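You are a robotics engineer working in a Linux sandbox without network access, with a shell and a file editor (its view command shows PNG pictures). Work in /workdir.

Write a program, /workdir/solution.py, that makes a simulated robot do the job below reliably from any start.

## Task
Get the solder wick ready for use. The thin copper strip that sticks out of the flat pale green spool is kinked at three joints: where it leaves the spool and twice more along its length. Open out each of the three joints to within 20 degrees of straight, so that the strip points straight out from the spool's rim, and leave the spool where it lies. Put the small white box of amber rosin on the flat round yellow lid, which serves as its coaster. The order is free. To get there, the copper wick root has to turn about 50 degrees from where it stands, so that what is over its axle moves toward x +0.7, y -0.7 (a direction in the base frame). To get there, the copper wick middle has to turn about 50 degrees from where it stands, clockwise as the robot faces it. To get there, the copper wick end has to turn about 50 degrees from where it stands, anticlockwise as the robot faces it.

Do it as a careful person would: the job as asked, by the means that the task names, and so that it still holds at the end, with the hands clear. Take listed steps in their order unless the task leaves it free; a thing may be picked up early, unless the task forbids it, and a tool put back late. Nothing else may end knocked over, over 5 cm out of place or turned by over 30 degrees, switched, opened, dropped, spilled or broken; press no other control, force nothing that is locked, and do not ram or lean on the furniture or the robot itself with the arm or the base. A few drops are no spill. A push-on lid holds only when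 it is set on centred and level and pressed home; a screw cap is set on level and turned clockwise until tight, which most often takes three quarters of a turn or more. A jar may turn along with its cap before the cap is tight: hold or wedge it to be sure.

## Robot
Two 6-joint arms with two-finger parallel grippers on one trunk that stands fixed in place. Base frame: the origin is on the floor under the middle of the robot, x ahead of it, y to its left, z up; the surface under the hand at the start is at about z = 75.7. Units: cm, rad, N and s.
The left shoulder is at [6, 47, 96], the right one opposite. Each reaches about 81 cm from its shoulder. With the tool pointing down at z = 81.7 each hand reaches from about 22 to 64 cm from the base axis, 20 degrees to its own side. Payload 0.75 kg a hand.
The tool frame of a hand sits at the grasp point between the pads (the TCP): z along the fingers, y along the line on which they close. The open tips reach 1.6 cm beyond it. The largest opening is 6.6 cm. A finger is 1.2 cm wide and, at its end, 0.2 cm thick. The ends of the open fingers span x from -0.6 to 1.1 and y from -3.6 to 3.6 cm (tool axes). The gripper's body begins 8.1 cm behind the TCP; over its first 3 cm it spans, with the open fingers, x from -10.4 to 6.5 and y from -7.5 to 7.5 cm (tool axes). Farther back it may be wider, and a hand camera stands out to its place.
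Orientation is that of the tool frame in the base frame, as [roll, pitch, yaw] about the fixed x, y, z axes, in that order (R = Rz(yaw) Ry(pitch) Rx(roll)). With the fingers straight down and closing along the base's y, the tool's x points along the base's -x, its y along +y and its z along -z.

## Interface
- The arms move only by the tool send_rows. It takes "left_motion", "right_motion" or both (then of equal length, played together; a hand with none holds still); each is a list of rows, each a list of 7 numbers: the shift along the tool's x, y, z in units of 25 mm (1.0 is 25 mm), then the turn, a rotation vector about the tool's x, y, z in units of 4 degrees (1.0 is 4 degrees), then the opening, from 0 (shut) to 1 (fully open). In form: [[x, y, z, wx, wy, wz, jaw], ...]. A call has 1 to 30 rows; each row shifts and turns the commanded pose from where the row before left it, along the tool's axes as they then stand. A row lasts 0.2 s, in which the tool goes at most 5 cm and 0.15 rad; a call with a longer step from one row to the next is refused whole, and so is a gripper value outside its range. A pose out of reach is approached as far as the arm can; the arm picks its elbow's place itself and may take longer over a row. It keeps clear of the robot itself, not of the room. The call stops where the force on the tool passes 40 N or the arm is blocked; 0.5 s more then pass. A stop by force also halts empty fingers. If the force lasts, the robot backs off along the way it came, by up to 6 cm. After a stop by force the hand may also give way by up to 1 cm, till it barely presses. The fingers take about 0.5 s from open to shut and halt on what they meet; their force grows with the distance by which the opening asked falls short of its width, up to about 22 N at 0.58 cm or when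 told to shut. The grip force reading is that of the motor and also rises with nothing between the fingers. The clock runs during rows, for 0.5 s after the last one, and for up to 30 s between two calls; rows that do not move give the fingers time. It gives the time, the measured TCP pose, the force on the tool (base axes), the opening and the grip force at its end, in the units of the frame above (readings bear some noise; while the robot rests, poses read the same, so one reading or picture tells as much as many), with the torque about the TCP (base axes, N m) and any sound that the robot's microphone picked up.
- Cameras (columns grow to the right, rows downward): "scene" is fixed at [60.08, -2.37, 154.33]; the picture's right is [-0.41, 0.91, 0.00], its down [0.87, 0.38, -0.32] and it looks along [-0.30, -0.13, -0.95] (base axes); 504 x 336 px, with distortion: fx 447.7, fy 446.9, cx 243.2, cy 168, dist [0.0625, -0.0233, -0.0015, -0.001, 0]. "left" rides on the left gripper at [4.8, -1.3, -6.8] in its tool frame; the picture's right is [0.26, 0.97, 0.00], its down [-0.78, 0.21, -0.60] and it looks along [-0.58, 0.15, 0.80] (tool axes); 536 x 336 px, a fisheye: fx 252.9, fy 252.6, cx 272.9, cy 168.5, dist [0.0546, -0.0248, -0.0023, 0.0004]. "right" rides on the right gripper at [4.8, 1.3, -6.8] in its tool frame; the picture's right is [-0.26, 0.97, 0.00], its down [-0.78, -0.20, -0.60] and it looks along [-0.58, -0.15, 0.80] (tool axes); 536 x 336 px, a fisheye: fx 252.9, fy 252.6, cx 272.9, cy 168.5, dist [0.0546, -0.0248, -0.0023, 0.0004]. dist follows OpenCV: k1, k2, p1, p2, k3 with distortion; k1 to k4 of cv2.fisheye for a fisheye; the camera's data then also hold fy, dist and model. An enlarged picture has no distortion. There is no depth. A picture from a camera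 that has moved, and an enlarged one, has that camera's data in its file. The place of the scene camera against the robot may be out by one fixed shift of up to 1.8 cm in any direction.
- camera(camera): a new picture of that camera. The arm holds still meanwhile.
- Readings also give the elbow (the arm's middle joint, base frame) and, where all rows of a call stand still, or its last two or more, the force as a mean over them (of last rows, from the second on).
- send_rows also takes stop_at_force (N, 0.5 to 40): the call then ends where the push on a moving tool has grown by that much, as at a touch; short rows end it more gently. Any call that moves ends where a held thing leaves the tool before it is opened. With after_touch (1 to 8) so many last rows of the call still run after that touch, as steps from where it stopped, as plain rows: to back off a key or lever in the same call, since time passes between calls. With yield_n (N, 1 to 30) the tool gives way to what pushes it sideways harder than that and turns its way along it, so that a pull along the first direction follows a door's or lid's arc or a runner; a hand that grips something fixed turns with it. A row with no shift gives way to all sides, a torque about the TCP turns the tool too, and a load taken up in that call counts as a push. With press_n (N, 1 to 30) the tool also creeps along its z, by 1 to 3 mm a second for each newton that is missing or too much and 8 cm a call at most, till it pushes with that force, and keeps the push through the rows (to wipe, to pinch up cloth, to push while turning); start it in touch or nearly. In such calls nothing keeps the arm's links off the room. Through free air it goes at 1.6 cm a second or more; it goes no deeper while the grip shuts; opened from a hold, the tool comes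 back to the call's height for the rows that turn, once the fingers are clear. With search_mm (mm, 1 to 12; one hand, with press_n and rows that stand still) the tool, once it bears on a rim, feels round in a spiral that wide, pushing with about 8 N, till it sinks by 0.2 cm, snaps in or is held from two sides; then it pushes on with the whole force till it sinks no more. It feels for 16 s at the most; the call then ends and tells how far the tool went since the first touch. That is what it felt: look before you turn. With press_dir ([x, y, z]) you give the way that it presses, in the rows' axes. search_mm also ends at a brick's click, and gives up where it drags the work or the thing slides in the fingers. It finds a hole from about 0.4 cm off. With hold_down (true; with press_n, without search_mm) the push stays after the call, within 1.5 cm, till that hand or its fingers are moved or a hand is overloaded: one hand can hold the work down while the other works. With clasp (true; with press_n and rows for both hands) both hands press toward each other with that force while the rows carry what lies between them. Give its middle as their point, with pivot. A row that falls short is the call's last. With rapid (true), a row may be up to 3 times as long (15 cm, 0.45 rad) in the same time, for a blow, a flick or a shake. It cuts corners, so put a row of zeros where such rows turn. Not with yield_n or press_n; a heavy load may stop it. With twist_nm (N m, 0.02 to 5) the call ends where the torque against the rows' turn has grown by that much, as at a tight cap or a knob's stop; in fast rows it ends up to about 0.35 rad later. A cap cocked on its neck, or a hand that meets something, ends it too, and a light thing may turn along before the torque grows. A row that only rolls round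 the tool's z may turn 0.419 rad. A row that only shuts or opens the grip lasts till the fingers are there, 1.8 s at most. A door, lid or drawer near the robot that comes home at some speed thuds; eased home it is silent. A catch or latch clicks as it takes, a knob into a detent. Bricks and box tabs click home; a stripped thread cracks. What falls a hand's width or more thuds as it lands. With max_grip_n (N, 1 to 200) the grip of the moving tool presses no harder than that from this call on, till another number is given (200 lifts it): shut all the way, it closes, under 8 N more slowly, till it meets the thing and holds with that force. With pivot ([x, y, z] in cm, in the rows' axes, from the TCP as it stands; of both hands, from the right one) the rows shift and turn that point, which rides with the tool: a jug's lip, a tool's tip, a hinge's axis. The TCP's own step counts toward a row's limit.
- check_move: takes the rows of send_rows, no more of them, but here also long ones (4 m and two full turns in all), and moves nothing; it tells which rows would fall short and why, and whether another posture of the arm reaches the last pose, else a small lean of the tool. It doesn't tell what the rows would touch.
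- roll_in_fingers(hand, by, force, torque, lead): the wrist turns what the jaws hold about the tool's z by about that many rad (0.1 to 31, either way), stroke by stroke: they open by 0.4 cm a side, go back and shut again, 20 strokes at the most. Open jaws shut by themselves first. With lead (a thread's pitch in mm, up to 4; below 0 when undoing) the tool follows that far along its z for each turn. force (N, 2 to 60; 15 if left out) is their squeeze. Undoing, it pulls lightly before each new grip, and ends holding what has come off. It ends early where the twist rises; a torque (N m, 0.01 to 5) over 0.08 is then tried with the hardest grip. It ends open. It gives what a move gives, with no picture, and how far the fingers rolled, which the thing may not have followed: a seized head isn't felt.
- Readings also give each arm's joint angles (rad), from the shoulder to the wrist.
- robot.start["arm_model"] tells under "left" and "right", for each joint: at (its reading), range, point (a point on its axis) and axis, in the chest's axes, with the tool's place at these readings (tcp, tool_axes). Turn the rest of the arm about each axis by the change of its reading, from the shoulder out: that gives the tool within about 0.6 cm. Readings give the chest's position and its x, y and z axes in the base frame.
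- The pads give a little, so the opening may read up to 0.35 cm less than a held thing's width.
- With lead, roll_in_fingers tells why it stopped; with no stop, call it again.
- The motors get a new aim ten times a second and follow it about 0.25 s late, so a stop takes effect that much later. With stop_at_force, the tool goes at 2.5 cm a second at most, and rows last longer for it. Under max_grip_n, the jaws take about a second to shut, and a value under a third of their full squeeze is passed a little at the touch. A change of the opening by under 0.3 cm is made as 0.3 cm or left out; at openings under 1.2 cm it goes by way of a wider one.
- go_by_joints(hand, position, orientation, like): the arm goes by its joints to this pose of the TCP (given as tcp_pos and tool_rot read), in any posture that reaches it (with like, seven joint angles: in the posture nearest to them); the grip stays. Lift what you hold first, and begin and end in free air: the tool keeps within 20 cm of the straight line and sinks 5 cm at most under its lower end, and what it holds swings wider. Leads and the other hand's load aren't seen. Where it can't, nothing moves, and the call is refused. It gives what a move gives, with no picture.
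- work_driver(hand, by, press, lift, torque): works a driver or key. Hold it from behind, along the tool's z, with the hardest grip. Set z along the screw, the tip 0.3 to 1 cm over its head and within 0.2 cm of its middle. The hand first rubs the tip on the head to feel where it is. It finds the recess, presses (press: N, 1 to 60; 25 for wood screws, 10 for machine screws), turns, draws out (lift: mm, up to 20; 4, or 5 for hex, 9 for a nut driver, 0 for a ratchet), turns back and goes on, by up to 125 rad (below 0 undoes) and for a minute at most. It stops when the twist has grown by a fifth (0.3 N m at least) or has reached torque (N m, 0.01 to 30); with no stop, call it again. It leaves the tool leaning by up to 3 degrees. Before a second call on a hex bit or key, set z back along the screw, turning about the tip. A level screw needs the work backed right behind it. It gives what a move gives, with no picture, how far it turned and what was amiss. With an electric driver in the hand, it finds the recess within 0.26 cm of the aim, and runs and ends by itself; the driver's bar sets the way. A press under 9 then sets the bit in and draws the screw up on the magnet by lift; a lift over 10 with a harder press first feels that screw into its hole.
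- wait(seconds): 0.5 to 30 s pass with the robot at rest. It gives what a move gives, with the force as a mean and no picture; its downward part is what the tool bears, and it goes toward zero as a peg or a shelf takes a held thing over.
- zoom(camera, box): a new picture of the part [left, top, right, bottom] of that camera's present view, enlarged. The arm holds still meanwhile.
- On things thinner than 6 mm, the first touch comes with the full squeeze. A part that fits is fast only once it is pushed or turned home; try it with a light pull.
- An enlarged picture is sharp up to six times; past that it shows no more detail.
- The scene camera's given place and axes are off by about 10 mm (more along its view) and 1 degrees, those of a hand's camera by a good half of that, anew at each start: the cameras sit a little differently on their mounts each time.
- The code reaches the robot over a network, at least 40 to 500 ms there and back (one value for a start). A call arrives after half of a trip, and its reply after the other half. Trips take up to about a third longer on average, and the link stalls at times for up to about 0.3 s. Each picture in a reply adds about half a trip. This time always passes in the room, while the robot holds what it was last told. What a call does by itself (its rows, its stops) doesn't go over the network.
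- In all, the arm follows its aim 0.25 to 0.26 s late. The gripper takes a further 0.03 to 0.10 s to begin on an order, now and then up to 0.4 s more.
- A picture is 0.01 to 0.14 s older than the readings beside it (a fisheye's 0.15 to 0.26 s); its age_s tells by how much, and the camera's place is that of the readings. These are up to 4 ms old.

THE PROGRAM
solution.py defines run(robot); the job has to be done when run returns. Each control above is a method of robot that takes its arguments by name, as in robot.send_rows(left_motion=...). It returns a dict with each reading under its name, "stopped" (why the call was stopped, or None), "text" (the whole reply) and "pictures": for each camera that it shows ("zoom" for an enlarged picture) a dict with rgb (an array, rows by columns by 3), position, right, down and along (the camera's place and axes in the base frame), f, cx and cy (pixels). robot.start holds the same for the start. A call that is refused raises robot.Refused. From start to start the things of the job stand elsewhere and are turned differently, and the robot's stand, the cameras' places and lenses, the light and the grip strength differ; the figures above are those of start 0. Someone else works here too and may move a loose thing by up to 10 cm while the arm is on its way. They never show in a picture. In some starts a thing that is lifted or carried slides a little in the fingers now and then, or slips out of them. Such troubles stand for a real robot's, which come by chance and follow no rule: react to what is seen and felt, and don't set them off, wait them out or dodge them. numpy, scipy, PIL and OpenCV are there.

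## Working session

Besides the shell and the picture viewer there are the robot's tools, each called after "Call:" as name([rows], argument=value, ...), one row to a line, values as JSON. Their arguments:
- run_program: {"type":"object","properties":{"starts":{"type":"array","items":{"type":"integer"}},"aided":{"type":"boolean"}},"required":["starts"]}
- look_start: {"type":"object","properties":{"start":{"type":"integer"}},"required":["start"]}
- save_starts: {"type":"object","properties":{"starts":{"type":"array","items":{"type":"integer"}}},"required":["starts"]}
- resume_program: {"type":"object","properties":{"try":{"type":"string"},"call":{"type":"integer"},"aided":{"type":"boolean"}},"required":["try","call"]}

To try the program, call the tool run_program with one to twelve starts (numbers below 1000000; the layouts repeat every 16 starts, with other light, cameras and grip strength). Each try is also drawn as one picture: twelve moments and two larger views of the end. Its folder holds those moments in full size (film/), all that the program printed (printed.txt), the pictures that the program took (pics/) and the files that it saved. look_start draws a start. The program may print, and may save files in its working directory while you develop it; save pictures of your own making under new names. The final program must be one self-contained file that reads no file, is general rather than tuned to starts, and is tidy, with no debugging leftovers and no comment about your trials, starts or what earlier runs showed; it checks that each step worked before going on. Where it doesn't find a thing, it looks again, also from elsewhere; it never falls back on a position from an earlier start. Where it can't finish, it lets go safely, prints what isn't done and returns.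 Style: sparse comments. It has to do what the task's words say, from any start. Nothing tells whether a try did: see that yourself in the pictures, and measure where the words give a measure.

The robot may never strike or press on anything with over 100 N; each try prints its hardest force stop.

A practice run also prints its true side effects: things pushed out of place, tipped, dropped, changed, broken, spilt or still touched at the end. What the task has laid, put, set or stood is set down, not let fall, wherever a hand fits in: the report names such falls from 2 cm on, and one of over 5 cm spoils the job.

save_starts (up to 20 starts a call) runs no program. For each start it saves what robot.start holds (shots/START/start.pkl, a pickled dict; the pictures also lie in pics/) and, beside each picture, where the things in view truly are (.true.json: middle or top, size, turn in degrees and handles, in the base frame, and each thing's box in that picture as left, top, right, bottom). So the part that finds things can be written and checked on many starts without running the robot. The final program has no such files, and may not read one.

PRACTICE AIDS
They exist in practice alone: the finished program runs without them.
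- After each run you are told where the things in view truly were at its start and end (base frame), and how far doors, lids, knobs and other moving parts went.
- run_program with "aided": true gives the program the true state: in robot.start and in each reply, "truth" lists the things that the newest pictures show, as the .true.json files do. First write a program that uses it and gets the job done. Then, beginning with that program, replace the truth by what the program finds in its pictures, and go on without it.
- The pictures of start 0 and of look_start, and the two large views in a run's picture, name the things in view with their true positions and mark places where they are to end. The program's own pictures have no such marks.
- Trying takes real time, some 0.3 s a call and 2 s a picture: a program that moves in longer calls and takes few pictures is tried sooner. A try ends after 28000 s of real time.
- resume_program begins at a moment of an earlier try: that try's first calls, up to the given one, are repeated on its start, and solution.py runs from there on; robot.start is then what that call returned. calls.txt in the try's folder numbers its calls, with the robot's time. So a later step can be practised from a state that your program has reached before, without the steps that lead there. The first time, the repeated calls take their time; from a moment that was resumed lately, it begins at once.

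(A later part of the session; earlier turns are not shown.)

Call:
run_program(starts=[100,101,102,103,104,105])

```text
start 100: the program ran to its end; ended at 146 s after 143 calls; force stops 0; side effects: none; picture: runs/016_start100/film.png
truly, at the start (base frame, cm): copper wick root middle [38.5, -13.3, 75.9], turned to 49.9 degrees (shut -60.0, open 60.0); copper wick end middle [40.3, -15.2, 77.2], turned to 50.0 degrees (shut -60.0, open 60.0); rosin box middle [47.1, -16.3, 76.1], turned -48.0 degrees; flux tub lid middle [53.3, -5.0, 75.4], turned -90.0 degrees; ring light switch middle [37.9, -46.2, 102.1], turned to 44.0 degrees (shut 0.0, open 44.0); microscope head middle [31.2, -50.0, 104.7], slid to -0.11 (shut -2.0, open 2.0); microscope cord middle [53.3, -42.0, 85.0]; flux paste tub middle [36.1, -37.2, 77.8], turned 71.0 degrees; battery cell pack middle [48.0, -39.3, 78.2], turned -90.0 degrees; solder wick spool middle [37.0, -11.0, 75.4], turned -90.0 degrees; heat tape roll middle [46.9, -39.5, 77.0], turned -90.0 degrees; dust blower middle [31.8, -44.7, 78.8]; speakers drawer middle [67.6, 1.3, 86.1], slid to 0.0 (shut 0.0, open 9.5); cameras drawer middle [67.6, 8.0, 86.1], slid to 0.0 (shut 0.0, open 9.5); grey chip middle [34.6, -54.2, 76.1], turned -94.0 degrees; motors drawer middle [67.6, -5.4, 86.1], slid to 0.0 (shut 0.0, open 9.5)
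truly, at the end (base frame, cm): copper wick root middle [38.9, -12.8, 75.2], turned to -7.8 degrees (shut -60.0, open 60.0); copper wick end middle [41.0, -15.3, 75.0], turned to 1.8 degrees (shut -60.0, open 60.0); rosin box middle [52.9, -5.1, 77.0], turned -6.0 degrees; flux tub lid middle [53.0, -5.3, 75.4], turned -90.0 degrees; solder wick spool middle [37.2, -10.4, 75.4], turned -91.0 degrees; flux paste tub middle [36.1, -37.2, 77.8], turned 71.0 degrees; microscope head middle [31.2, -50.0, 104.7], slid to -0.11 (shut -2.0, open 2.0); ring light switch middle [37.9, -46.2, 102.1], turned to 44.0 degrees (shut 0.0, open 44.0); dust blower middle [31.8, -44.7, 78.8]
truly, parts that move: copper wick root turns from -60 (shut) to 60 (open) degrees: 49.9 at the start, -10.3 to 49.9 on the way, -7.8 at the end; copper wick end turns from -60 (shut) to 60 (open) degrees: 50 at the start, 1.7 to 50 on the way, 1.8 at the end; ring light switch turns from 0 (shut) to 44 (open) degrees: 44 at the start, 44 to 44 on the way, 44 at the end; microscope head slides from -20 (shut) to 20 (open) mm: -1.1 at the start, -1.1 to -1.1 on the way, -1.1 at the end; speakers drawer slides from 0 (shut) to 95 (open) mm: 0 at the start, 0 to 0 on the way, 0 at the end; cameras drawer slides from 0 (shut) to 95 (open) mm: 0 at the start, 0 to 0 on the way, 0 at the end; motors drawer slides from 0 (shut) to 95 (open) mm: 0 at the start, 0 to 0 on the way, 0 at the end; ports drawer slides from 0 (shut) to 95 (open) mm: 0 at the start, 0 to 0 on the way, 0 at the end
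[143] The strip is straight and the box stands on the lid.

start 101: the program ran to its end; ended at 610 s after 373 calls; force stops 0; side effects: none; picture: runs/016_start101/film.png
truly, at the start (base frame, cm): rosin box middle [57.7, -20.1, 76.1], turned 74.0 degrees; flux tub lid middle [56.0, -5.0, 75.4], turned -90.0 degrees; microscope head middle [41.2, -50.0, 104.8], slid to -0.0 (shut -2.0, open 2.0); flux paste tub middle [46.9, -36.4, 77.8], turned 164.0 degrees; dust blower middle [41.8, -44.6, 78.8]; microscope cord middle [63.3, -41.9, 85.1]; battery cell pack middle [58.0, -39.3, 78.2], turned -90.0 degrees; heat tape roll middle [56.9, -39.5, 77.0], turned -90.0 degrees; solder wick spool middle [47.0, -11.0, 75.4], turned -90.0 degrees; grey chip middle [44.6, -54.2, 76.1], turned -94.0 degrees; green chip middle [45.8, -55.6, 76.1], turned -94.0 degrees; ports drawer middle [70.3, -12.1, 86.1], slid to 0.0 (shut 0.0, open 9.5); solder paste jar middle [41.6, -58.0, 77.5], turned 10.0 degrees; cameras drawer middle [70.3, 8.0, 86.1], slid to 0.0 (shut 0.0, open 9.5); speakers drawer middle [70.3, 1.3, 86.1], slid to 0.0 (shut 0.0, open 9.5); paste jar lid middle [48.5, -58.1, 76.4], turned -90.0 degrees
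truly, at the end (base frame, cm): copper wick root middle [49.2, -12.9, 75.2], turned to -7.4 degrees (shut -60.0, open 60.0); copper wick middle middle [50.2, -14.1, 75.1], turned to 5.3 degrees (shut -60.0, open 60.0); copper wick end middle [51.3, -15.4, 75.0], turned to 1.9 degrees (shut -60.0, open 60.0); rosin box middle [49.9, -21.6, 76.1], turned 60.0 degrees; flux tub lid middle [56.0, -5.0, 75.4], turned -90.0 degrees; microscope head middle [41.2, -50.0, 104.8], slid to -0.0 (shut -2.0, open 2.0); dust blower middle [41.8, -44.6, 78.8]; solder wick spool middle [47.5, -10.4, 75.4], turned -92.0 degrees; flux paste tub middle [46.9, -36.4, 77.8], turned 164.0 degrees
truly, parts that move: microscope head slides from -20 (shut) to 20 (open) mm: -0 at the start, -0 to -0 on the way, -0 at the end; ports drawer slides from 0 (shut) to 95 (open) mm: 0 at the start, 0 to 0 on the way, 0 at the end; cameras drawer slides from 0 (shut) to 95 (open) mm: 0 at the start, 0 to 0 on the way, 0 at the end; speakers drawer slides from 0 (shut) to 95 (open) mm: 0 at the start, 0 to 0 on the way, 0 at the end; keys drawer slides from 0 (shut) to 95 (open) mm: 0 at the start, 0 to 0 on the way, 0 at the end; copper wick root turns from -60 (shut) to 60 (open) degrees: 49.9 at the start, -9.6 to 49.9 on the way, -7.4 at the end; copper wick middle turns from -60 (shut) to 60 (open) degrees: -50 at the start, -51.5 to 10.4 on the way, 5.3 at the end; copper wick end turns from -60 (shut) to 60 (open) degrees: 50 at the start, 1.9 to 50 on the way, 1.9 at the end
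[18] Looking again: the right camera does not show the fingertips clearly
[35] Looking again: the right camera does not show the fingertips clearly
[52] Looking again: the right camera does not show the fingertips clearly
[69] Looking again: the right camera does not show the fingertips clearly
[86] Looking again: the right camera does not show the fingertips clearly
[103] Looking again: the right camera does not show the fingertips clearly
[120] Looking again: the right camera does not show the fingertips clearly
[137] Looking again: the right camera does not show the fingertips clearly
[154] Looking again: the right camera does not show the fingertips clearly
[171] Looking again: the right camera does not show the fingertips clearly
[188] Looking again: the right camera does not show the fingertips clearly
[205] Looking again: the right camera does not show the fingertips clearly
[222] Looking again: the right camera does not show the fingertips clearly
[331] Looking again: the right hand fell short: None
[360] Looking again: the right camera lost the box
[373] Not done: put the box on the lid

start 102: the program ran to its end; ended at 189 s after 163 calls; force stops 0; side effects: none; picture: runs/016_start102/film.png
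truly, at the start (base frame, cm): copper wick end middle [45.3, -10.2, 77.2], turned to 50.0 degrees (shut -60.0, open 60.0); rosin box middle [49.6, -9.1, 76.1], turned -59.0 degrees; flux tub lid middle [54.0, 4.2, 75.4], turned -90.0 degrees; flux paste tub middle [40.6, -31.9, 77.8], turned -145.0 degrees; solder wick spool middle [42.0, -6.0, 75.4], turned -90.0 degrees; microscope head middle [36.2, -45.0, 104.8], slid to -0.0 (shut -2.0, open 2.0); dust blower middle [36.8, -39.7, 78.8]; battery cell pack middle [53.0, -34.3, 78.2], turned -90.0 degrees; heat tape roll middle [51.9, -34.5, 77.0], turned -90.0 degrees; microscope cord middle [58.3, -36.9, 85.1]; motors drawer middle [68.3, 3.8, 86.1], slid to 0.0 (shut 0.0, open 9.5); speakers drawer middle [68.3, 10.5, 86.1], slid to 0.0 (shut 0.0, open 9.5); grey chip middle [39.6, -49.2, 76.1], turned -94.0 degrees; ports drawer middle [68.3, -2.9, 86.1], slid to 0.0 (shut 0.0, open 9.5); trays drawer middle [68.3, 3.8, 81.4], slid to 0.0 (shut 0.0, open 9.5); cameras drawer middle [68.3, 17.2, 86.1], slid to 0.0 (shut 0.0, open 9.5)
truly, at the end (base frame, cm): copper wick end middle [44.9, -10.9, 75.1], turned to 4.6 degrees (shut -60.0, open 60.0); rosin box middle [53.7, 4.0, 77.0], turned 40.0 degrees; flux tub lid middle [53.8, 4.1, 75.4], turned -91.0 degrees; microscope head middle [36.2, -45.0, 104.8], slid to -0.0 (shut -2.0, open 2.0); flux paste tub middle [40.6, -31.9, 77.8], turned -145.0 degrees; dust blower middle [36.8, -39.7, 78.8]; solder wick spool middle [41.5, -5.7, 75.4], turned -96.0 degrees
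truly, parts that move: copper wick end turns from -60 (shut) to 60 (open) degrees: 50 at the start, 4.2 to 50 on the way, 4.6 at the end; microscope head slides from -20 (shut) to 20 (open) mm: -0 at the start, -0 to -0 on the way, -0 at the end; motors drawer slides from 0 (shut) to 95 (open) mm: 0 at the start, 0 to 0 on the way, 0 at the end; speakers drawer slides from 0 (shut) to 95 (open) mm: 0 at the start, 0 to 0 on the way, 0 at the end; ports drawer slides from 0 (shut) to 95 (open) mm: 0 at the start, 0 to 0 on the way, 0 at the end; trays drawer slides from 0 (shut) to 95 (open) mm: 0 at the start, 0 to 0 on the way, 0 at the end; cameras drawer slides from 0 (shut) to 95 (open) mm: 0 at the start, 0 to 0 on the way, 0 at the end; keys drawer slides from 0 (shut) to 95 (open) mm: 0 at the start, 0 to 0 on the way, 0 at the end
[163] The strip is straight and the box stands on the lid.

start 103: the program ran to its end; ended at 237 s after 187 calls; force stops 0; side effects: none; picture: runs/016_start103/film.png
truly, at the start (base frame, cm): rosin box middle [53.2, -21.9, 76.1], turned 33.0 degrees; flux tub lid middle [50.9, 0.0, 75.4], turned -90.0 degrees; microscope head middle [36.2, -45.0, 104.8], slid to -0.0 (shut -2.0, open 2.0); flux paste tub middle [41.5, -30.7, 77.8], turned -74.0 degrees; solder wick spool middle [42.0, -6.0, 75.4], turned -90.0 degrees; dust blower middle [36.8, -39.7, 78.8]; battery cell pack middle [53.0, -34.3, 78.2], turned -90.0 degrees; microscope cord middle [58.3, -36.9, 85.1]; heat tape roll middle [51.9, -34.5, 77.0], turned -90.0 degrees; focus knob middle [46.1, -52.6, 96.5], turned to -0.2 degrees (shut -300.0, open 300.0); speakers drawer middle [65.2, 6.3, 86.1], slid to 0.0 (shut 0.0, open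 9.5); motors drawer middle [65.2, -0.4, 86.1], slid to 0.0 (shut 0.0, open 9.5); cameras drawer middle [65.2, 13.0, 86.1], slid to 0.0 (shut 0.0, open 9.5); shields drawer middle [65.2, 6.3, 81.4], slid to 0.0 (shut 0.0, open 9.5); ports drawer middle [65.2, -7.1, 86.1], slid to 0.0 (shut 0.0, open 9.5); trays drawer middle [65.2, -0.4, 81.4], slid to 0.0 (shut 0.0, open 9.5)
truly, at the end (base frame, cm): rosin box middle [50.9, -0.2, 77.0], turned 93.0 degrees; flux tub lid middle [50.7, -0.3, 75.4], turned -90.0 degrees; microscope head middle [36.2, -45.0, 104.8], slid to -0.0 (shut -2.0, open 2.0); dust blower middle [36.8, -39.7, 78.8]; flux paste tub middle [41.5, -30.7, 77.8], turned -74.0 degrees; solder wick spool middle [42.5, -5.4, 75.4], turned -92.0 degrees
truly, parts that move: microscope head slides from -20 (shut) to 20 (open) mm: -0 at the start, -0 to -0 on the way, -0 at the end; focus knob turns from -300 (shut) to 300 (open) degrees: -0.2 at the start, -0.2 to -0.2 on the way, -0.2 at the end; speakers drawer slides from 0 (shut) to 95 (open) mm: 0 at the start, 0 to 0 on the way, 0 at the end; motors drawer slides from 0 (shut) to 95 (open) mm: 0 at the start, 0 to 0 on the way, 0 at the end; cameras drawer slides from 0 (shut) to 95 (open) mm: 0 at the start, 0 to 0 on the way, 0 at the end; shields drawer slides from 0 (shut) to 95 (open) mm: 0 at the start, 0 to 0 on the way, 0 at the end; ports drawer slides from 0 (shut) to 95 (open) mm: 0 at the start, 0 to 0 on the way, 0 at the end; trays drawer slides from 0 (shut) to 95 (open) mm: 0 at the start, 0 to 0 on the way, 0 at the end
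[115] Looking again: the right hand fell short: stopped in row 4 (right hand): the held thing left the tool; the commanded pose is now the measured one
[187] The strip is straight and the box stands on the lid.

start 104: the program ran to its end; ended at 141 s after 141 calls; force stops 0; side effects: none; picture: runs/016_start104/film.png
truly, at the start (base frame, cm): copper wick middle middle [44.4, -14.2, 76.5], turned to -50.0 degrees (shut -60.0, open 60.0); copper wick end middle [45.3, -15.2, 77.2], turned to 50.0 degrees (shut -60.0, open 60.0); rosin box middle [56.8, -9.5, 76.1], turned 110.0 degrees; flux tub lid middle [54.0, -1.1, 75.4], turned -90.0 degrees; flux paste tub middle [41.3, -35.0, 77.8], turned -57.0 degrees; microscope head middle [36.2, -50.0, 104.8], slid to -0.0 (shut -2.0, open 2.0); dust blower middle [36.8, -44.7, 78.8]; microscope cord middle [58.3, -41.9, 85.1]; battery cell pack middle [53.0, -39.3, 78.2], turned -90.0 degrees; heat tape roll middle [51.9, -39.5, 77.0], turned -90.0 degrees; grey chip middle [39.6, -54.2, 76.1], turned -94.0 degrees; green chip middle [40.8, -55.6, 76.1], turned -94.0 degrees; solder wick spool middle [42.0, -11.0, 75.4], turned -90.0 degrees; solder paste jar middle [36.6, -58.0, 77.5], turned 10.0 degrees; paste jar lid middle [43.5, -58.1, 76.4], turned -90.0 degrees; glue tube middle [47.2, -61.5, 77.2], turned 174.0 degrees
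truly, at the end (base frame, cm): copper wick end middle [45.8, -15.7, 75.0], turned to 1.5 degrees (shut -60.0, open 60.0); rosin box middle [54.0, -1.0, 77.0], turned 114.0 degrees; flux tub lid middle [54.2, -1.0, 75.4], turned -90.0 degrees; solder wick spool middle [41.9, -10.8, 75.4], turned -90.0 degrees; flux paste tub middle [41.3, -35.0, 77.8], turned -57.0 degrees; microscope head middle [36.2, -50.0, 104.8], slid to -0.0 (shut -2.0, open 2.0); dust blower middle [36.8, -44.7, 78.8]
truly, parts that move: copper wick middle turns from -60 (shut) to 60 (open) degrees: -50 at the start, -50.5 to 10.8 on the way, 6.2 at the end; copper wick end turns from -60 (shut) to 60 (open) degrees: 50 at the start, 1.5 to 50 on the way, 1.5 at the end; microscope head slides from -20 (shut) to 20 (open) mm: -0 at the start, -0 to -0 on the way, -0 at the end; speakers drawer slides from 0 (shut) to 95 (open) mm: 0 at the start, 0 to 0 on the way, 0 at the end; motors drawer slides from 0 (shut) to 95 (open) mm: 0 at the start, 0 to 0 on the way, 0 at the end; cameras drawer slides from 0 (shut) to 95 (open) mm: 0 at the start, 0 to 0 on the way, 0 at the end; ports drawer slides from 0 (shut) to 95 (open) mm: 0 at the start, 0 to 0 on the way, 0 at the end; shields drawer slides from 0 (shut) to 95 (open) mm: 0 at the start, 0 to 0 on the way, 0 at the end
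[141] The strip is straight and the box stands on the lid.

start 105: the program ran to its end; ended at 188 s after 192 calls; force stops 0; side effects: none; picture: runs/016_start105/film.png
truly, at the start (base frame, cm): copper wick root middle [43.5, 1.8, 75.9], turned to 49.9 degrees (shut -60.0, open 60.0); copper wick middle middle [44.4, 0.8, 76.5], turned to -50.0 degrees (shut -60.0, open 60.0); copper wick end middle [45.3, -0.2, 77.2], turned to 50.0 degrees (shut -60.0, open 60.0); rosin box middle [49.7, 2.0, 76.1], turned -106.0 degrees; flux tub lid middle [51.0, 10.0, 75.4], turned -90.0 degrees; cameras drawer middle [65.3, 23.0, 86.1], slid to 0.0 (shut 0.0, open 9.5); flux paste tub middle [36.5, -20.2, 77.8], turned 138.0 degrees; microscope head middle [36.2, -35.0, 104.8], slid to -0.0 (shut -2.0, open 2.0); speakers drawer middle [65.3, 16.3, 86.1], slid to 0.0 (shut 0.0, open 9.5); chips drawer middle [65.3, 23.0, 81.4], slid to 0.0 (shut 0.0, open 9.5); shields drawer middle [65.3, 16.3, 81.4], slid to 0.0 (shut 0.0, open 9.5); motors drawer middle [65.3, 9.6, 86.1], slid to 0.0 (shut 0.0, open 9.5); solder wick spool middle [42.0, 4.0, 75.4], turned -90.0 degrees; ring light thumbscrew middle [33.8, -39.3, 97.1], turned to -0.0 degrees (shut 0.0, open 360.0); dust blower middle [36.8, -29.6, 78.8]; parts cabinet middle [66.1, 13.0, 82.2], turned -90.0 degrees
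truly, at the end (base frame, cm): copper wick root middle [41.5, 3.5, 75.2], turned to -9.1 degrees (shut -60.0, open 60.0); copper wick middle middle [42.6, 2.4, 75.0], turned to 8.6 degrees (shut -60.0, open 60.0); copper wick end middle [43.6, 1.0, 75.0], turned to 0.4 degrees (shut -60.0, open 60.0); rosin box middle [50.8, 10.0, 77.0], turned -96.0 degrees; flux tub lid middle [51.2, 9.8, 75.4], turned -90.0 degrees; zoom knob middle [32.2, -37.3, 99.7], turned to 0.0 degrees (shut 0.0, open 270.0); microscope head middle [36.2, -35.0, 104.8], slid to -0.0 (shut -2.0, open 2.0); ring light thumbscrew middle [33.8, -39.3, 97.1], turned to -0.0 degrees (shut 0.0, open 360.0); flux paste tub middle [36.5, -20.2, 77.8], turned 138.0 degrees; dust blower middle [36.8, -29.6, 78.8]; solder wick spool middle [39.9, 6.0, 75.4], turned -92.0 degrees; solder paste jar middle [36.6, -43.0, 77.5], turned 10.0 degrees; grey chip middle [39.6, -39.2, 76.1], turned -94.0 degrees; soldering iron middle [27.1, -49.5, 76.4], turned 180.0 degrees; green chip middle [40.8, -40.6, 76.1], turned -94.0 degrees
truly, parts that move: copper wick root turns from -60 (shut) to 60 (open) degrees: 49.9 at the start, -9.8 to 49.9 on the way, -9.1 at the end; copper wick middle turns from -60 (shut) to 60 (open) degrees: -50 at the start, -54.7 to 9.7 on the way, 8.6 at the end; copper wick end turns from -60 (shut) to 60 (open) degrees: 50 at the start, 0.4 to 50 on the way, 0.4 at the end; cameras drawer slides from 0 (shut) to 95 (open) mm: 0 at the start, 0 to 0 on the way, 0 at the end; microscope head slides from -20 (shut) to 20 (open) mm: -0 at the start, -0 to -0 on the way, -0 at the end; speakers drawer slides from 0 (shut) to 95 (open) mm: 0 at the start, 0 to 0 on the way, 0 at the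 end; chips drawer slides from 0 (shut) to 95 (open) mm: 0 at the start, 0 to 0 on the way, 0 at the end; shields drawer slides from 0 (shut) to 95 (open) mm: 0 at the start, 0 to 0 on the way, 0 at the end
[192] The strip is straight and the box stands on the lid.
```

```bash
cd /workdir; ls; ls dev; ls runs | tail -12; wc -l dev/p*.py dev/d2.py
```

```text
__pycache__
dev
pics
runs
shots
solution.py
start0
d1.py
d2.py
e1.py
e2.py
e3.py
e4.py
e5.py
e6.py
e7.py
lib0.py
lm.py
mk.sh
mont.py
p1.py
p2.py
p3.py
p3_old.py
p4.py
p5.py
p6.py
rs.py
st.py
t1.py
t10.py
t11.py
t2.py
t3.py
t4.py
t5.py
t6.py
t7.py
t8.py
t9.py
tl.py
tu.py
013_start2
013_start26
013_start8
014_start12
014_start3
015_start12
016_start100
016_start101
016_start102
016_start103
016_start104
016_start105
  236 dev/p1.py
   48 dev/p2.py
  195 dev/p3.py
  176 dev/p3_old.py
  244 dev/p4.py
  158 dev/p5.py
  239 dev/p6.py
   76 dev/d2.py
 1372 total
```

```bash
cd /workdir/dev; cat p1.py p2.py p3.py
```

```text
"""Presses the solder wick's strip flat and stands the rosin box on the yellow lid.

Lengths are in cm and angles in degrees, in the base frame, unless said otherwise.
"""
import itertools

import cv2
import numpy as np
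from scipy.spatial.transform import Rotation

BENCH = 75.0
UP = np.array([0.0, 0.0, 1.0])

SPOOL_RADIUS, SPOOL_HEIGHT = 2.25, 0.8
LABEL_RADII = (1.235, 0.68)
STRIP_ROOT = np.array([2.13, -0.56, 0.29])
STRIP_LENGTHS, STRIP_SWERVES = np.array([1.6, 1.6, 1.8]), (3.0, -6.0, -6.0)
LID_RADIUS, LID_HEIGHT = 3.52, 0.9
BOX_SIZE = np.array([4.8, 2.0, 2.2])
WINDOW = (-0.03, 2.3, 0.9)


class Trouble(Exception):
    """A step did not work out; the job goes on from a fresh look."""


def turn(axis, angle):
    return Rotation.from_euler(axis, angle, degrees=True).as_matrix()


def heading(angle):
    return np.array([np.cos(np.radians(angle)), np.sin(np.radians(angle)), 0.0])


def bearing(vectors):
    return np.degrees(np.arctan2(vectors[..., 1], vectors[..., 0]))


def unit(vectors):
    return vectors / (np.linalg.norm(vectors, axis=-1, keepdims=True) + 1e-9)


def angle_between(a, b):
    return np.degrees(np.arccos(np.clip(np.sum(a * b, -1), -1, 1)))


def excess(value, limit):
    return np.maximum(value - limit, 0)


def wrap(angle, period=360.0):
    return (angle + period / 2) % period - period / 2


def apart(a, b):
    return float(np.hypot(a[0] - b[0], a[1] - b[1]))


def ring(radius, count, height=0.0):
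    a = np.linspace(0, 2 * np.pi, count, endpoint=False)
    return np.column_stack([radius * np.cos(a), radius * np.sin(a), np.full(count, height)])


def grid(*axes):
    return np.array(list(itertools.product(*axes)), float)


# ---------------------------------------------------------------- pictures

class View:
    """A picture with its camera's geometry and its colours taken against the white bench."""

    def __init__(self, picture, shift=0.0, pivot=None):
        self.rgb = np.asarray(picture["rgb"])
        self.pivot = pivot
        self.hidden = np.zeros(self.rgb.shape[:2], np.uint8)
        self.at = np.asarray(picture["position"], float) + shift
        self.axes = np.array([picture[k] for k in ("right", "down", "along")], float)
        self.focal = np.array([picture["f"], picture.get("fy", picture["f"])], float)
        self.middle = np.array([picture["cx"], picture["cy"]], float)
        self.model = picture.get("model")
        self.dist = np.asarray(picture.get("dist", ()), float)
        smooth = cv2.GaussianBlur(self.rgb.astype(np.float32), (0, 0), 0.8) + 4
        flat = smooth[::3, ::3].reshape(-1, 3)
        pale = flat[flat.min(1) > 0.62 * flat.max(1)]
        pale = pale[pale.sum(1) >= np.percentile(pale.sum(1), 60)] if len(pale) else flat
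        self.colour = (smooth / np.median(pale, axis=0)).astype(np.float32)

    def pixels(self, points):
        c = (np.asarray(points, float) - self.at) @ self.axes.T
        depth = np.maximum(c[..., 2], 1e-3)
        x, y = c[..., 0] / depth, c[..., 1] / depth
        k, r2 = self.dist, x * x + y * y
        if self.model == "fisheye":
            r = np.sqrt(r2) + 1e-9
            t = np.arctan(r)
            s = t * (1 + k[0] * t**2 + k[1] * t**4 + k[2] * t**6 + k[3] * t**8) / r
            x, y = x * s, y * s
        elif len(k):
            r2 = np.minimum(r2, 1.5)
            s = 1 + k[0] * r2 + k[1] * r2**2 + k[4] * r2**3
            x, y = (x * s + 2 * k[2] * x * y + k[3] * (r2 + 2 * x * x),
                    y * s + 2 * k[3] * x * y + k[2] * (r2 + 2 * y * y))
        return np.stack([x, y], -1) * self.focal + self.middle

    def shows(self, points):
        uv = self.pixels(points)
        return np.all((uv >= 1) & (uv <= np.array(self.rgb.shape[1::-1]) - 2), axis=-1)

    def scale(self, point):
        """Pixels per cm at that point."""
        return self.focal[0] / max((point - self.at) @ self.axes[2], 1.0)

    def frame(self, centre, radius):
        """The part of the picture to enlarge, to see what lies within the radius of that point."""
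        size = np.array(self.rgb.shape[1::-1])
        half = self.focal[0] * np.arctan(radius / np.linalg.norm(centre - self.at))
        half = np.minimum(half, size / 2)
        middle = np.clip(self.pixels(centre), half, size - half)
        return [int(v) for v in (*(middle - half), *(middle + half))]

    def hide(self, points):
        """Leaves out of all fits what lies behind the hull of these points."""
        hull = cv2.convexHull(np.clip(self.pixels(points), -9000, 9000).astype(np.int32))
        cv2.fillConvexPoly(self.hidden, hull, 1)


class Chart:
    """A view redrawn to scale on a level plane; rows run along x, columns along y."""

    def __init__(self, view, centre, half, cell):
        self.cell = cell
        self.corner = np.asarray(centre, float) - [*np.broadcast_to(half, 2), 0]
        size = np.round(2 * np.broadcast_to(half, 2) / cell).astype(int) + 1
        self.points = self.place(np.moveaxis(np.indices(size), 0, -1))
        self.seen = view.shows(self.points)
        self.colour = sample(view.colour, view.pixels(self.points), 0.01)

    def place(self, index):
        index = np.asarray(index, float)
        return self.corner + self.cell * np.concatenate([index, 0 * index[..., :1]], -1)

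    def read(self, image, points):
        return sample(image, ((points - self.corner) / self.cell)[..., 1::-1])

    def disc(self, radius):
        n = 2 * max(1, round(radius / self.cell)) + 1
        return cv2.getStructuringElement(cv2.MORPH_ELLIPSE, (n, n))

    def morph(self, mask, operation, radius):
        return cv2.morphologyEx(mask.astype(np.uint8), operation, self.disc(radius)) > 0

    def blobs(self, mask, least, most):
        """Middle, area and mask of each patch whose area (cm²) lies between the limits."""
        count, labels, stats, middles = cv2.connectedComponentsWithStats(mask.astype(np.uint8))
        areas = stats[:, cv2.CC_STAT_AREA] * self.cell**2
        return [(self.place(middles[i][::-1]), areas[i], labels == i)
                for i in range(1, count) if least <= areas[i] <= most]


def sample(image, uv, outside=None):
    """The image's values at these (column, row) places between its pixels."""
    flat = np.asarray(uv, np.float32).reshape(-1, 2)
    block = np.resize(flat, (len(flat) // 1024 + 1, 1024, 2))
    border = cv2.BORDER_REPLICATE if outside is None else cv2.BORDER_CONSTANT
    values = cv2.remap(np.asarray(image, np.float32), block, None, cv2.INTER_LINEAR,
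                       borderMode=border, borderValue=(outside or 0,) * 3)
    return values.reshape(-1, *image.shape[2:])[:len(flat)].reshape(*uv.shape[:-1], *image.shape[2:])


def tints(colour):
    """How red and how blue a colour is against its green, and how light it is."""
    r, g, b = np.moveaxis(np.maximum(colour, 1e-3), -1, 0)
    return np.log(r / g), np.log(b / g), np.maximum(np.maximum(r, g), b)


def is_green(colour):
    red, blue, light = tints(colour)
    return (red < -0.12) & (blue < 0.1 - 0.1 * red) & (blue > 0.75 * red) & (light > 0.35)


def is_yellow(colour):
    red, blue, light = tints(colour)
    return (blue < -0.27) & (red > -0.1) & (red < -0.42 * blue) & (light > 0.35)


def is_amber(colour):
    red, blue, light = tints(colour)
    return (red > 0.3) & (blue < -0.4) & (light > 0.25)


def is_copper(colour):
    red, blue, light = tints(colour)
    return (red > 0.13) & (red - blue > 0.25) & (red > -0.42 * blue) & (light > 0.16)


def is_blue(colour):
    red, blue, _ = tints(colour)
    return (red < -0.6) & (blue > 0.12)


def is_bench(colour):
    red, blue, light = tints(colour)
    return (np.abs(red) < 0.12) & (np.abs(blue) < 0.16) & (light > 0.45)


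def filled(mask):
    outlines, _ = cv2.findContours(mask.astype(np.uint8), cv2.RETR_EXTERNAL, cv2.CHAIN_APPROX_NONE)
    return cv2.drawContours(np.zeros(mask.shape, np.uint8), outlines, -1, 1, -1) > 0


def spot_things(view):
    """Rough places of the spool, the lid and the box's amber window, or None for each not seen."""
    chart = Chart(view, (47, 0, BENCH + 1), (25, 42), 0.15)
    colour = chart.colour
    bench, blue = is_bench(colour), is_blue(colour)

    def best(candidates, radius, area):
        scored = []
        for middle, size, flaw in candidates:
            round_it = middle + ring(radius, 24)
            flaw += abs(np.log(size / area)) + 3 * chart.read(blue, round_it).mean()
            flaw += 1 - chart.read(bench, round_it).mean()
            scored.append((flaw, middle))
        flaw, middle = min(scored, key=lambda s: s[0], default=(np.inf, None))
        return middle if flaw < 1.3 else None

    green = is_green(colour)
    spools = [(middle, size, 3 * abs(green[mask].mean() - 0.78)) for middle, size, mask
              in chart.blobs(filled(chart.morph(green, cv2.MORPH_CLOSE, 0.3)), 8, 30)]
    yellow = chart.morph(is_yellow(colour), cv2.MORPH_OPEN, 0.45)
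    lids = [(middle, size, 5 * colour[chart.morph(mask, cv2.MORPH_ERODE, 0.6)][:, 2].std())
            for middle, size, mask in chart.blobs(yellow, 18, 75)]
    amber = chart.morph(is_amber(colour), cv2.MORPH_OPEN, 0.45)
    windows = [(middle, size, 0) for middle, size, _ in chart.blobs(amber, 1.3, 10)]
    return {"spool": best(spools, 3.2, 16), "lid": best(lids, 4.8, 40), "box": best(windows, 2.4, 3.8)}


# ---------------------------------------------------------------- fixtures

CABINET_HEIGHT, HANDLE_LENGTH = 14.5, 1.2
MAT_DEPTH, MAT_HEIGHT, CLUTTER_HEIGHT = 28.6, 1.1, 7.0
# Head, nearer eyepiece and boom of the microscope: rods (end, end, radius) from the mat's near corner.
MICROSCOPE = (((7.1, -19.1, 19), (7.1, -19.1, 33), 5.3), ((-3.7, -15.7, 42), (5.1, -15.7, 34), 2.0),
              ((7.1, -19.1, 28), (32, -19.1, 28), 5.0))


def find_cabinet(chart, things):
    """Footprint of the drawer cabinet behind the lid, and of what is out of sight beside it."""
    x, y = chart.points[..., 0], chart.points[..., 1]
    red, blue, light = tints(chart.colour)
    lid = things["lid"].at
    seen = chart.morph(chart.seen, cv2.MORPH_ERODE, 0.5)
    zone = seen & (x > lid[0] + LID_RADIUS) & (np.abs(y - lid[1]) < 22)
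    zone &= ~chart.morph(is_blue(chart.colour), cv2.MORPH_DILATE, 2.5)
    for thing in things.values():
        zone &= np.hypot(x - thing.at[0], y - thing.at[1]) > 4.3
    slate = zone & (blue > 0.14) & (red < -0.08)
    seams = zone & (light < 0.88 * cv2.morphologyEx(light, cv2.MORPH_CLOSE, chart.disc(0.6)))
    body = chart.morph(chart.morph(slate | seams, cv2.MORPH_CLOSE, 2.2), cv2.MORPH_OPEN, 0.5)
    worth = 5 * slate + (np.abs(y - lid[1]) < 10)
    body = max((mask for _, _, mask in chart.blobs(body, 3, np.inf)), key=lambda m: worth[m].sum(), default=None)
    if body is None or worth[body].sum() < 50:
        return x > max(lid[0] + 2 * LID_RADIUS, x[seen & (np.abs(y - lid[1]) < 1)].max() - HANDLE_LENGTH)
    front = np.percentile(x[body], 0.3)
    face = (x > front) & (x < front + 2)
    taken = (body & (x < front + 4)).any(0) | (face & ~seen).any(0)
    return (x > front - HANDLE_LENGTH) & taken


def find_mat(chart, things):
    """The near left corner of the blue mat; where it is not seen, it may begin at the picture's edge."""
    spool = things["spool"].at
    blue = chart.points[chart.morph(is_blue(chart.colour), cv2.MORPH_OPEN, 0.5)]
    if len(blue) < 60:
        abreast = chart.seen & (np.abs(chart.points[..., 0] - spool[0]) < 8)
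        return np.array([spool[0] - MAT_DEPTH / 2, chart.points[abreast, 1].min(), BENCH])
    edge = np.percentile(blue[:, 1], 99.7)
    near, far = np.percentile(blue[blue[:, 1] > edge - 2.5, 0], (0.3, 99.7))
    cut_off = chart.read(~is_bench(chart.colour) | ~chart.seen,
                         np.array([(near - 3, edge - 1, 0), (far + 3, edge - 1, 0)])) > 0.5
    if cut_off[0]:
        near = (near + far - MAT_DEPTH) / 2 if cut_off[1] else far - MAT_DEPTH
    return np.array([near, edge, BENCH])


# ---------------------------------------------------------------- things
# A thing is measured by laying a model of its edges over the picture. A state of the model is
# [x, y, z, yaw, tilt about x, tilt about y]; the tilts take up the error of a hand's readings.

class Thing:
    """Where a thing stands: the middle of its underside, its heading and the strip's kinks."""

    def __init__(self, at, yaw=0.0, kinks=(0.0, 0.0, 0.0), clarity=1.0):
        self.at, self.yaw = np.array(at, float), yaw
        self.kinks, self.clarity = np.array(kinks, float), clarity

    def place(self, points):
        return self.at + np.asarray(points, float) @ turn("z", self.yaw).T


def strip_joints(kinks):
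    """The strip's three joints and its end, in the spool's axes."""
    kinks = np.asarray(kinks, float)
    joints, axes = [STRIP_ROOT + 0 * kinks], np.eye(3)
    for length, swerve, kink in zip(STRIP_LENGTHS, STRIP_SWERVES, kinks.T):
        axes = axes @ turn("ZY", np.stack(np.broadcast_arrays(swerve, -kink), -1))
        joints.append(joints[-1] + length * axes[..., 0])
    return np.stack(joints, -2)


def along_strip(kinks, lengths):
    joints, marks = strip_joints(kinks), np.cumsum([0, *STRIP_LENGTHS])
    return np.stack([np.interp(lengths, marks, joints[:, k]) for k in range(3)], -1)


def pieces(corners, count):
    """The lines between successive corners, each cut into pieces: (..., piece, its two ends, 3)."""
    a, b = corners[..., :-1, None, None, :], corners[..., 1:, None, None, :]
    parts = (np.arange(count)[:, None, None] + np.array([[0], [1]])) / count
    return (a + (b - a) * parts).reshape(*corners.shape[:-2], -1, 2, 3)


def circle(radius, height, count=48):
    points = ring(radius * (1 + (np.pi / count)**2 / 3), count, height)
    return pieces(np.vstack([points, points[:1]]), 1)


def search(score, guess, spread, widths, size=150):
    """The best state within three spreads of the guess, by evolution under an ever sharper score."""
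    random = np.random.default_rng(0)

    def loss(steps, width):
        return 0.004 * np.sum(steps**2, 1) - score(guess + steps * spread, width)

    steps = random.normal(size=(20 * size, len(guess))).clip(-3, 3) * (spread > 0)
    steps = steps[np.argsort(loss(steps, widths[0]))[:size]]
    for width in np.geomspace(*widths, 100):
        leader = steps[random.integers(size // 3, size=size)]
        a, b = steps[random.integers(size, size=(2, size))]
        trials = np.clip(steps + random.uniform(0.1, 0.9, (size, 1)) * (leader - steps + a - b), -3, 3)
        old, new = loss(steps, width), loss(trials, width)
        steps = np.where((new < old)[:, None], trials, steps)[np.argsort(np.minimum(old, new))]
    return guess + steps[0] * spread


class Match:
    """Reads an image along the edges of a model, for many states at once."""

    def __init__(self, view, image, guess):
        self.view, self.guess, self.scale = view, guess, view.scale(guess.at)
        self.image = np.array(image, np.float32)
        self.image[view.hidden > 0] = np.nan

    @staticmethod
    def axes(states):
        return turn("zxy", states[:, 3:6])

    def camera(self, states):
        """Where the camera is, in the model's axes."""
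        return np.einsum("nij,ni->nj", self.axes(states), self.view.at - states[:, :3])

    def pixels(self, states, points):
        points = points.reshape(len(points), -1, 3) @ self.axes(states).transpose(0, 2, 1)
        return self.view.pixels(states[:, None, :3] + points)

    def read(self, states, points):
        return sample(self.image, self.pixels(states, points[None]), np.nan)

    def beside(self, states, edges, *offsets):
        """The image's mean along each edge, at each of these distances to its left."""
        ends = self.pixels(states, edges if edges.ndim == 4 else edges[None])
        a, run = ends[:, ::2], ends[:, 1::2] - ends[:, ::2]
        points = a + run * np.array([1 / 6, 1 / 2, 5 / 6])[:, None, None, None]
        left = unit(run)[..., ::-1] * (self.scale, -self.scale)
        return [sample(self.image, points + offset * left, np.nan).mean(0) for offset in offsets]

    def step(self, states, edges, width):
        width = max(width, 1.2 / self.scale)
        left, right = self.beside(states, edges, width, -width)
        return np.nan_to_num(left - right)

    def fit(self, score, doubt, yaw_doubt, blur):
        loose = self.view.pivot is not None
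        spread = np.array([doubt, doubt, min(doubt, 0.7) * loose, yaw_doubt, 3.5 * loose, 3.5 * loose])
        return search(score, np.array([*self.guess.at, self.guess.yaw, 0, 0]), spread, (blur, 0.035))[None]

    def thing(self, state, *strip):
        """The thing as it stands against the fingertips once the bench is taken as level."""
        at = state[:3]
        if self.view.pivot is not None:
            at = self.view.pivot + (at - self.view.pivot) @ turn("xy", state[4:6])
        return Thing(at, wrap(state[3]), *strip)


def measure_lid(view, guess, doubt, _):
    match = Match(view, np.clip(tints(view.colour)[1] / -0.5, 0, 1), guess)
    foot, top = circle(LID_RADIUS, 0.05), circle(LID_RADIUS - 0.05, LID_HEIGHT - 0.03)

    def outline(states):
        near = match.camera(states) @ foot.mean(1).T > LID_RADIUS**2
        return np.where(near[..., None, None], foot, top)

    best = match.fit(lambda states, width: match.step(states, outline(states), width).mean(1), doubt, 0, 0.5)
    steps = np.subtract(*match.beside(best, outline(best), 0.2, -0.2))
    steps = steps[np.isfinite(steps)]
    return match.thing(best[0]) if len(steps) > 14 and np.mean(steps > 0.25) > 0.65 else None


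def measure_box(view, guess, doubt, yaw_doubt):
    match = Match(view, np.log(view.colour), guess)
    half = BOX_SIZE / 2
    edges, faces = [], []
    for axis, first, second in itertools.product(range(3), (-1, 1), (-1, 1)):
        normals = np.roll(np.eye(3), -axis, 0)[1:] * [[first], [second]]
        ends = (normals.sum(0) + np.outer((-1, 1), np.eye(3)[axis]) + UP) * half
        count = round(BOX_SIZE[axis] / 0.7)
        edges.append(pieces(ends, count))
        faces += [normals] * count
    edges, faces = np.vstack(edges), np.array(faces)
    near, far, side = WINDOW
    rim = np.array([(near, -side), (far, -side), (far, side), (near, side), (near, -side)])
    rim = pieces(np.column_stack([rim, np.full(5, BOX_SIZE[2])]), 3)
    window = grid((0.4, 1.15, 1.9), (-0.5, 0, 0.5), [BOX_SIZE[2]])
    cover = grid((-0.2, -1.1, -1.9), (-0.6, 0, 0.6), [BOX_SIZE[2]])

    def amber(states):
        inside = match.read(states, window)
        return np.nan_to_num(np.clip((inside[..., 0] - inside[..., 1]) / 0.5, 0, 1)).mean(1)

    def score(states, width):
        facing = np.einsum("efk,nk->nef", faces, match.camera(states) - half * UP) > np.abs(faces) @ half
        strength = np.linalg.norm(match.step(states, edges, width), axis=-1)
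        outline = np.average(strength / (strength + 0.1 + 0.4 * width), 1, facing.any(-1))
        recess = -match.step(states, rim, width)[..., 2]
        recess = np.maximum(recess, -0.4 * recess)  # glare can make the rosin lighter than its rim
        white = np.nan_to_num(np.clip(1 - 2 * np.ptp(match.read(states, cover), axis=-1), 0, 1)).mean(1)
        return outline + 0.5 * (recess / (recess + 0.25)).mean(1) + 0.2 * (amber(states) + white)

    best = match.fit(score, doubt, yaw_doubt, 0.2)
    return match.thing(best[0]) if score(best, 0.06) > 1.15 and amber(best) > 0.15 else None


def measure_spool(view, guess, doubt, yaw_doubt):
    red, blue, _ = tints(view.colour)
    label = Match(view, np.clip(red / -0.3, 0, 1), guess)
    outer, inner = (circle(radius, SPOOL_HEIGHT) for radius in LABEL_RADII)
    rims = np.vstack([outer[:, ::-1], inner[::2]])
    best = label.fit(lambda states, width: label.step(states, rims, width).mean(1), doubt, 0, 0.27)
    if label.step(best, rims, 0.06).mean() < 0.3:
        return None
    copper = Match(view, np.clip((red - 0.3 * blue) / 0.6, 0, 1), guess)

    def score(states, width):
        """For states that also hold the slopes of the strip's three pieces."""
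        joints = strip_joints(np.diff(states[:, 6:], prepend=0))
        beyond = joints[:, 3:] + (joints[:, 3:] - joints[:, 2:3]) * [[0.05], [0.3]]
        edges = np.concatenate([pieces(joints, 4), beyond[:, None]], 1)
        offsets = (-0.14 - width, -width / 2, width / 2, 0.14 + width)
        out_right, right, left, out_left = copper.beside(states, edges, *offsets)
        ridge = np.nan_to_num((left + right) / 2 - np.maximum(out_left, out_right))
        return ridge[:, :-1].mean(1) - 0.15 * ridge[:, -1].clip(0) - 0.5 * excess(0, joints[..., 2]).sum(1)

    spread = np.array([0, 0, 0, yaw_doubt, 0, 0, 30, 30, 30])
    state = search(score, np.array([*best[0], 25, 10, 25]), spread, (0.16, 0.1))
    return label.thing(state, np.diff(state[6:], prepend=0), score(state[None], 0.08)[0])


# For each thing: how it is measured, and the middle and radius of what has to be in the picture.
MODELS = {"spool": (measure_spool, (2.3, -0.3, 0.5), 6.3), "lid": (measure_lid, (0, 0, 0.5), 5.0),
          "box": (measure_box, (0, 0, 1.0), 4.2)}


def sight(look, name, guess, doubt, yaw_doubt):
    """Measures the thing in an enlarged picture of its surroundings; None where it is not there."""
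    measure, middle, radius = MODELS[name]
    if yaw_doubt > 30:
        middle, radius = (0, 0, middle[2]), radius + middle[0]
    return measure(look(guess.place(middle), radius + doubt), guess, doubt, yaw_doubt)
```

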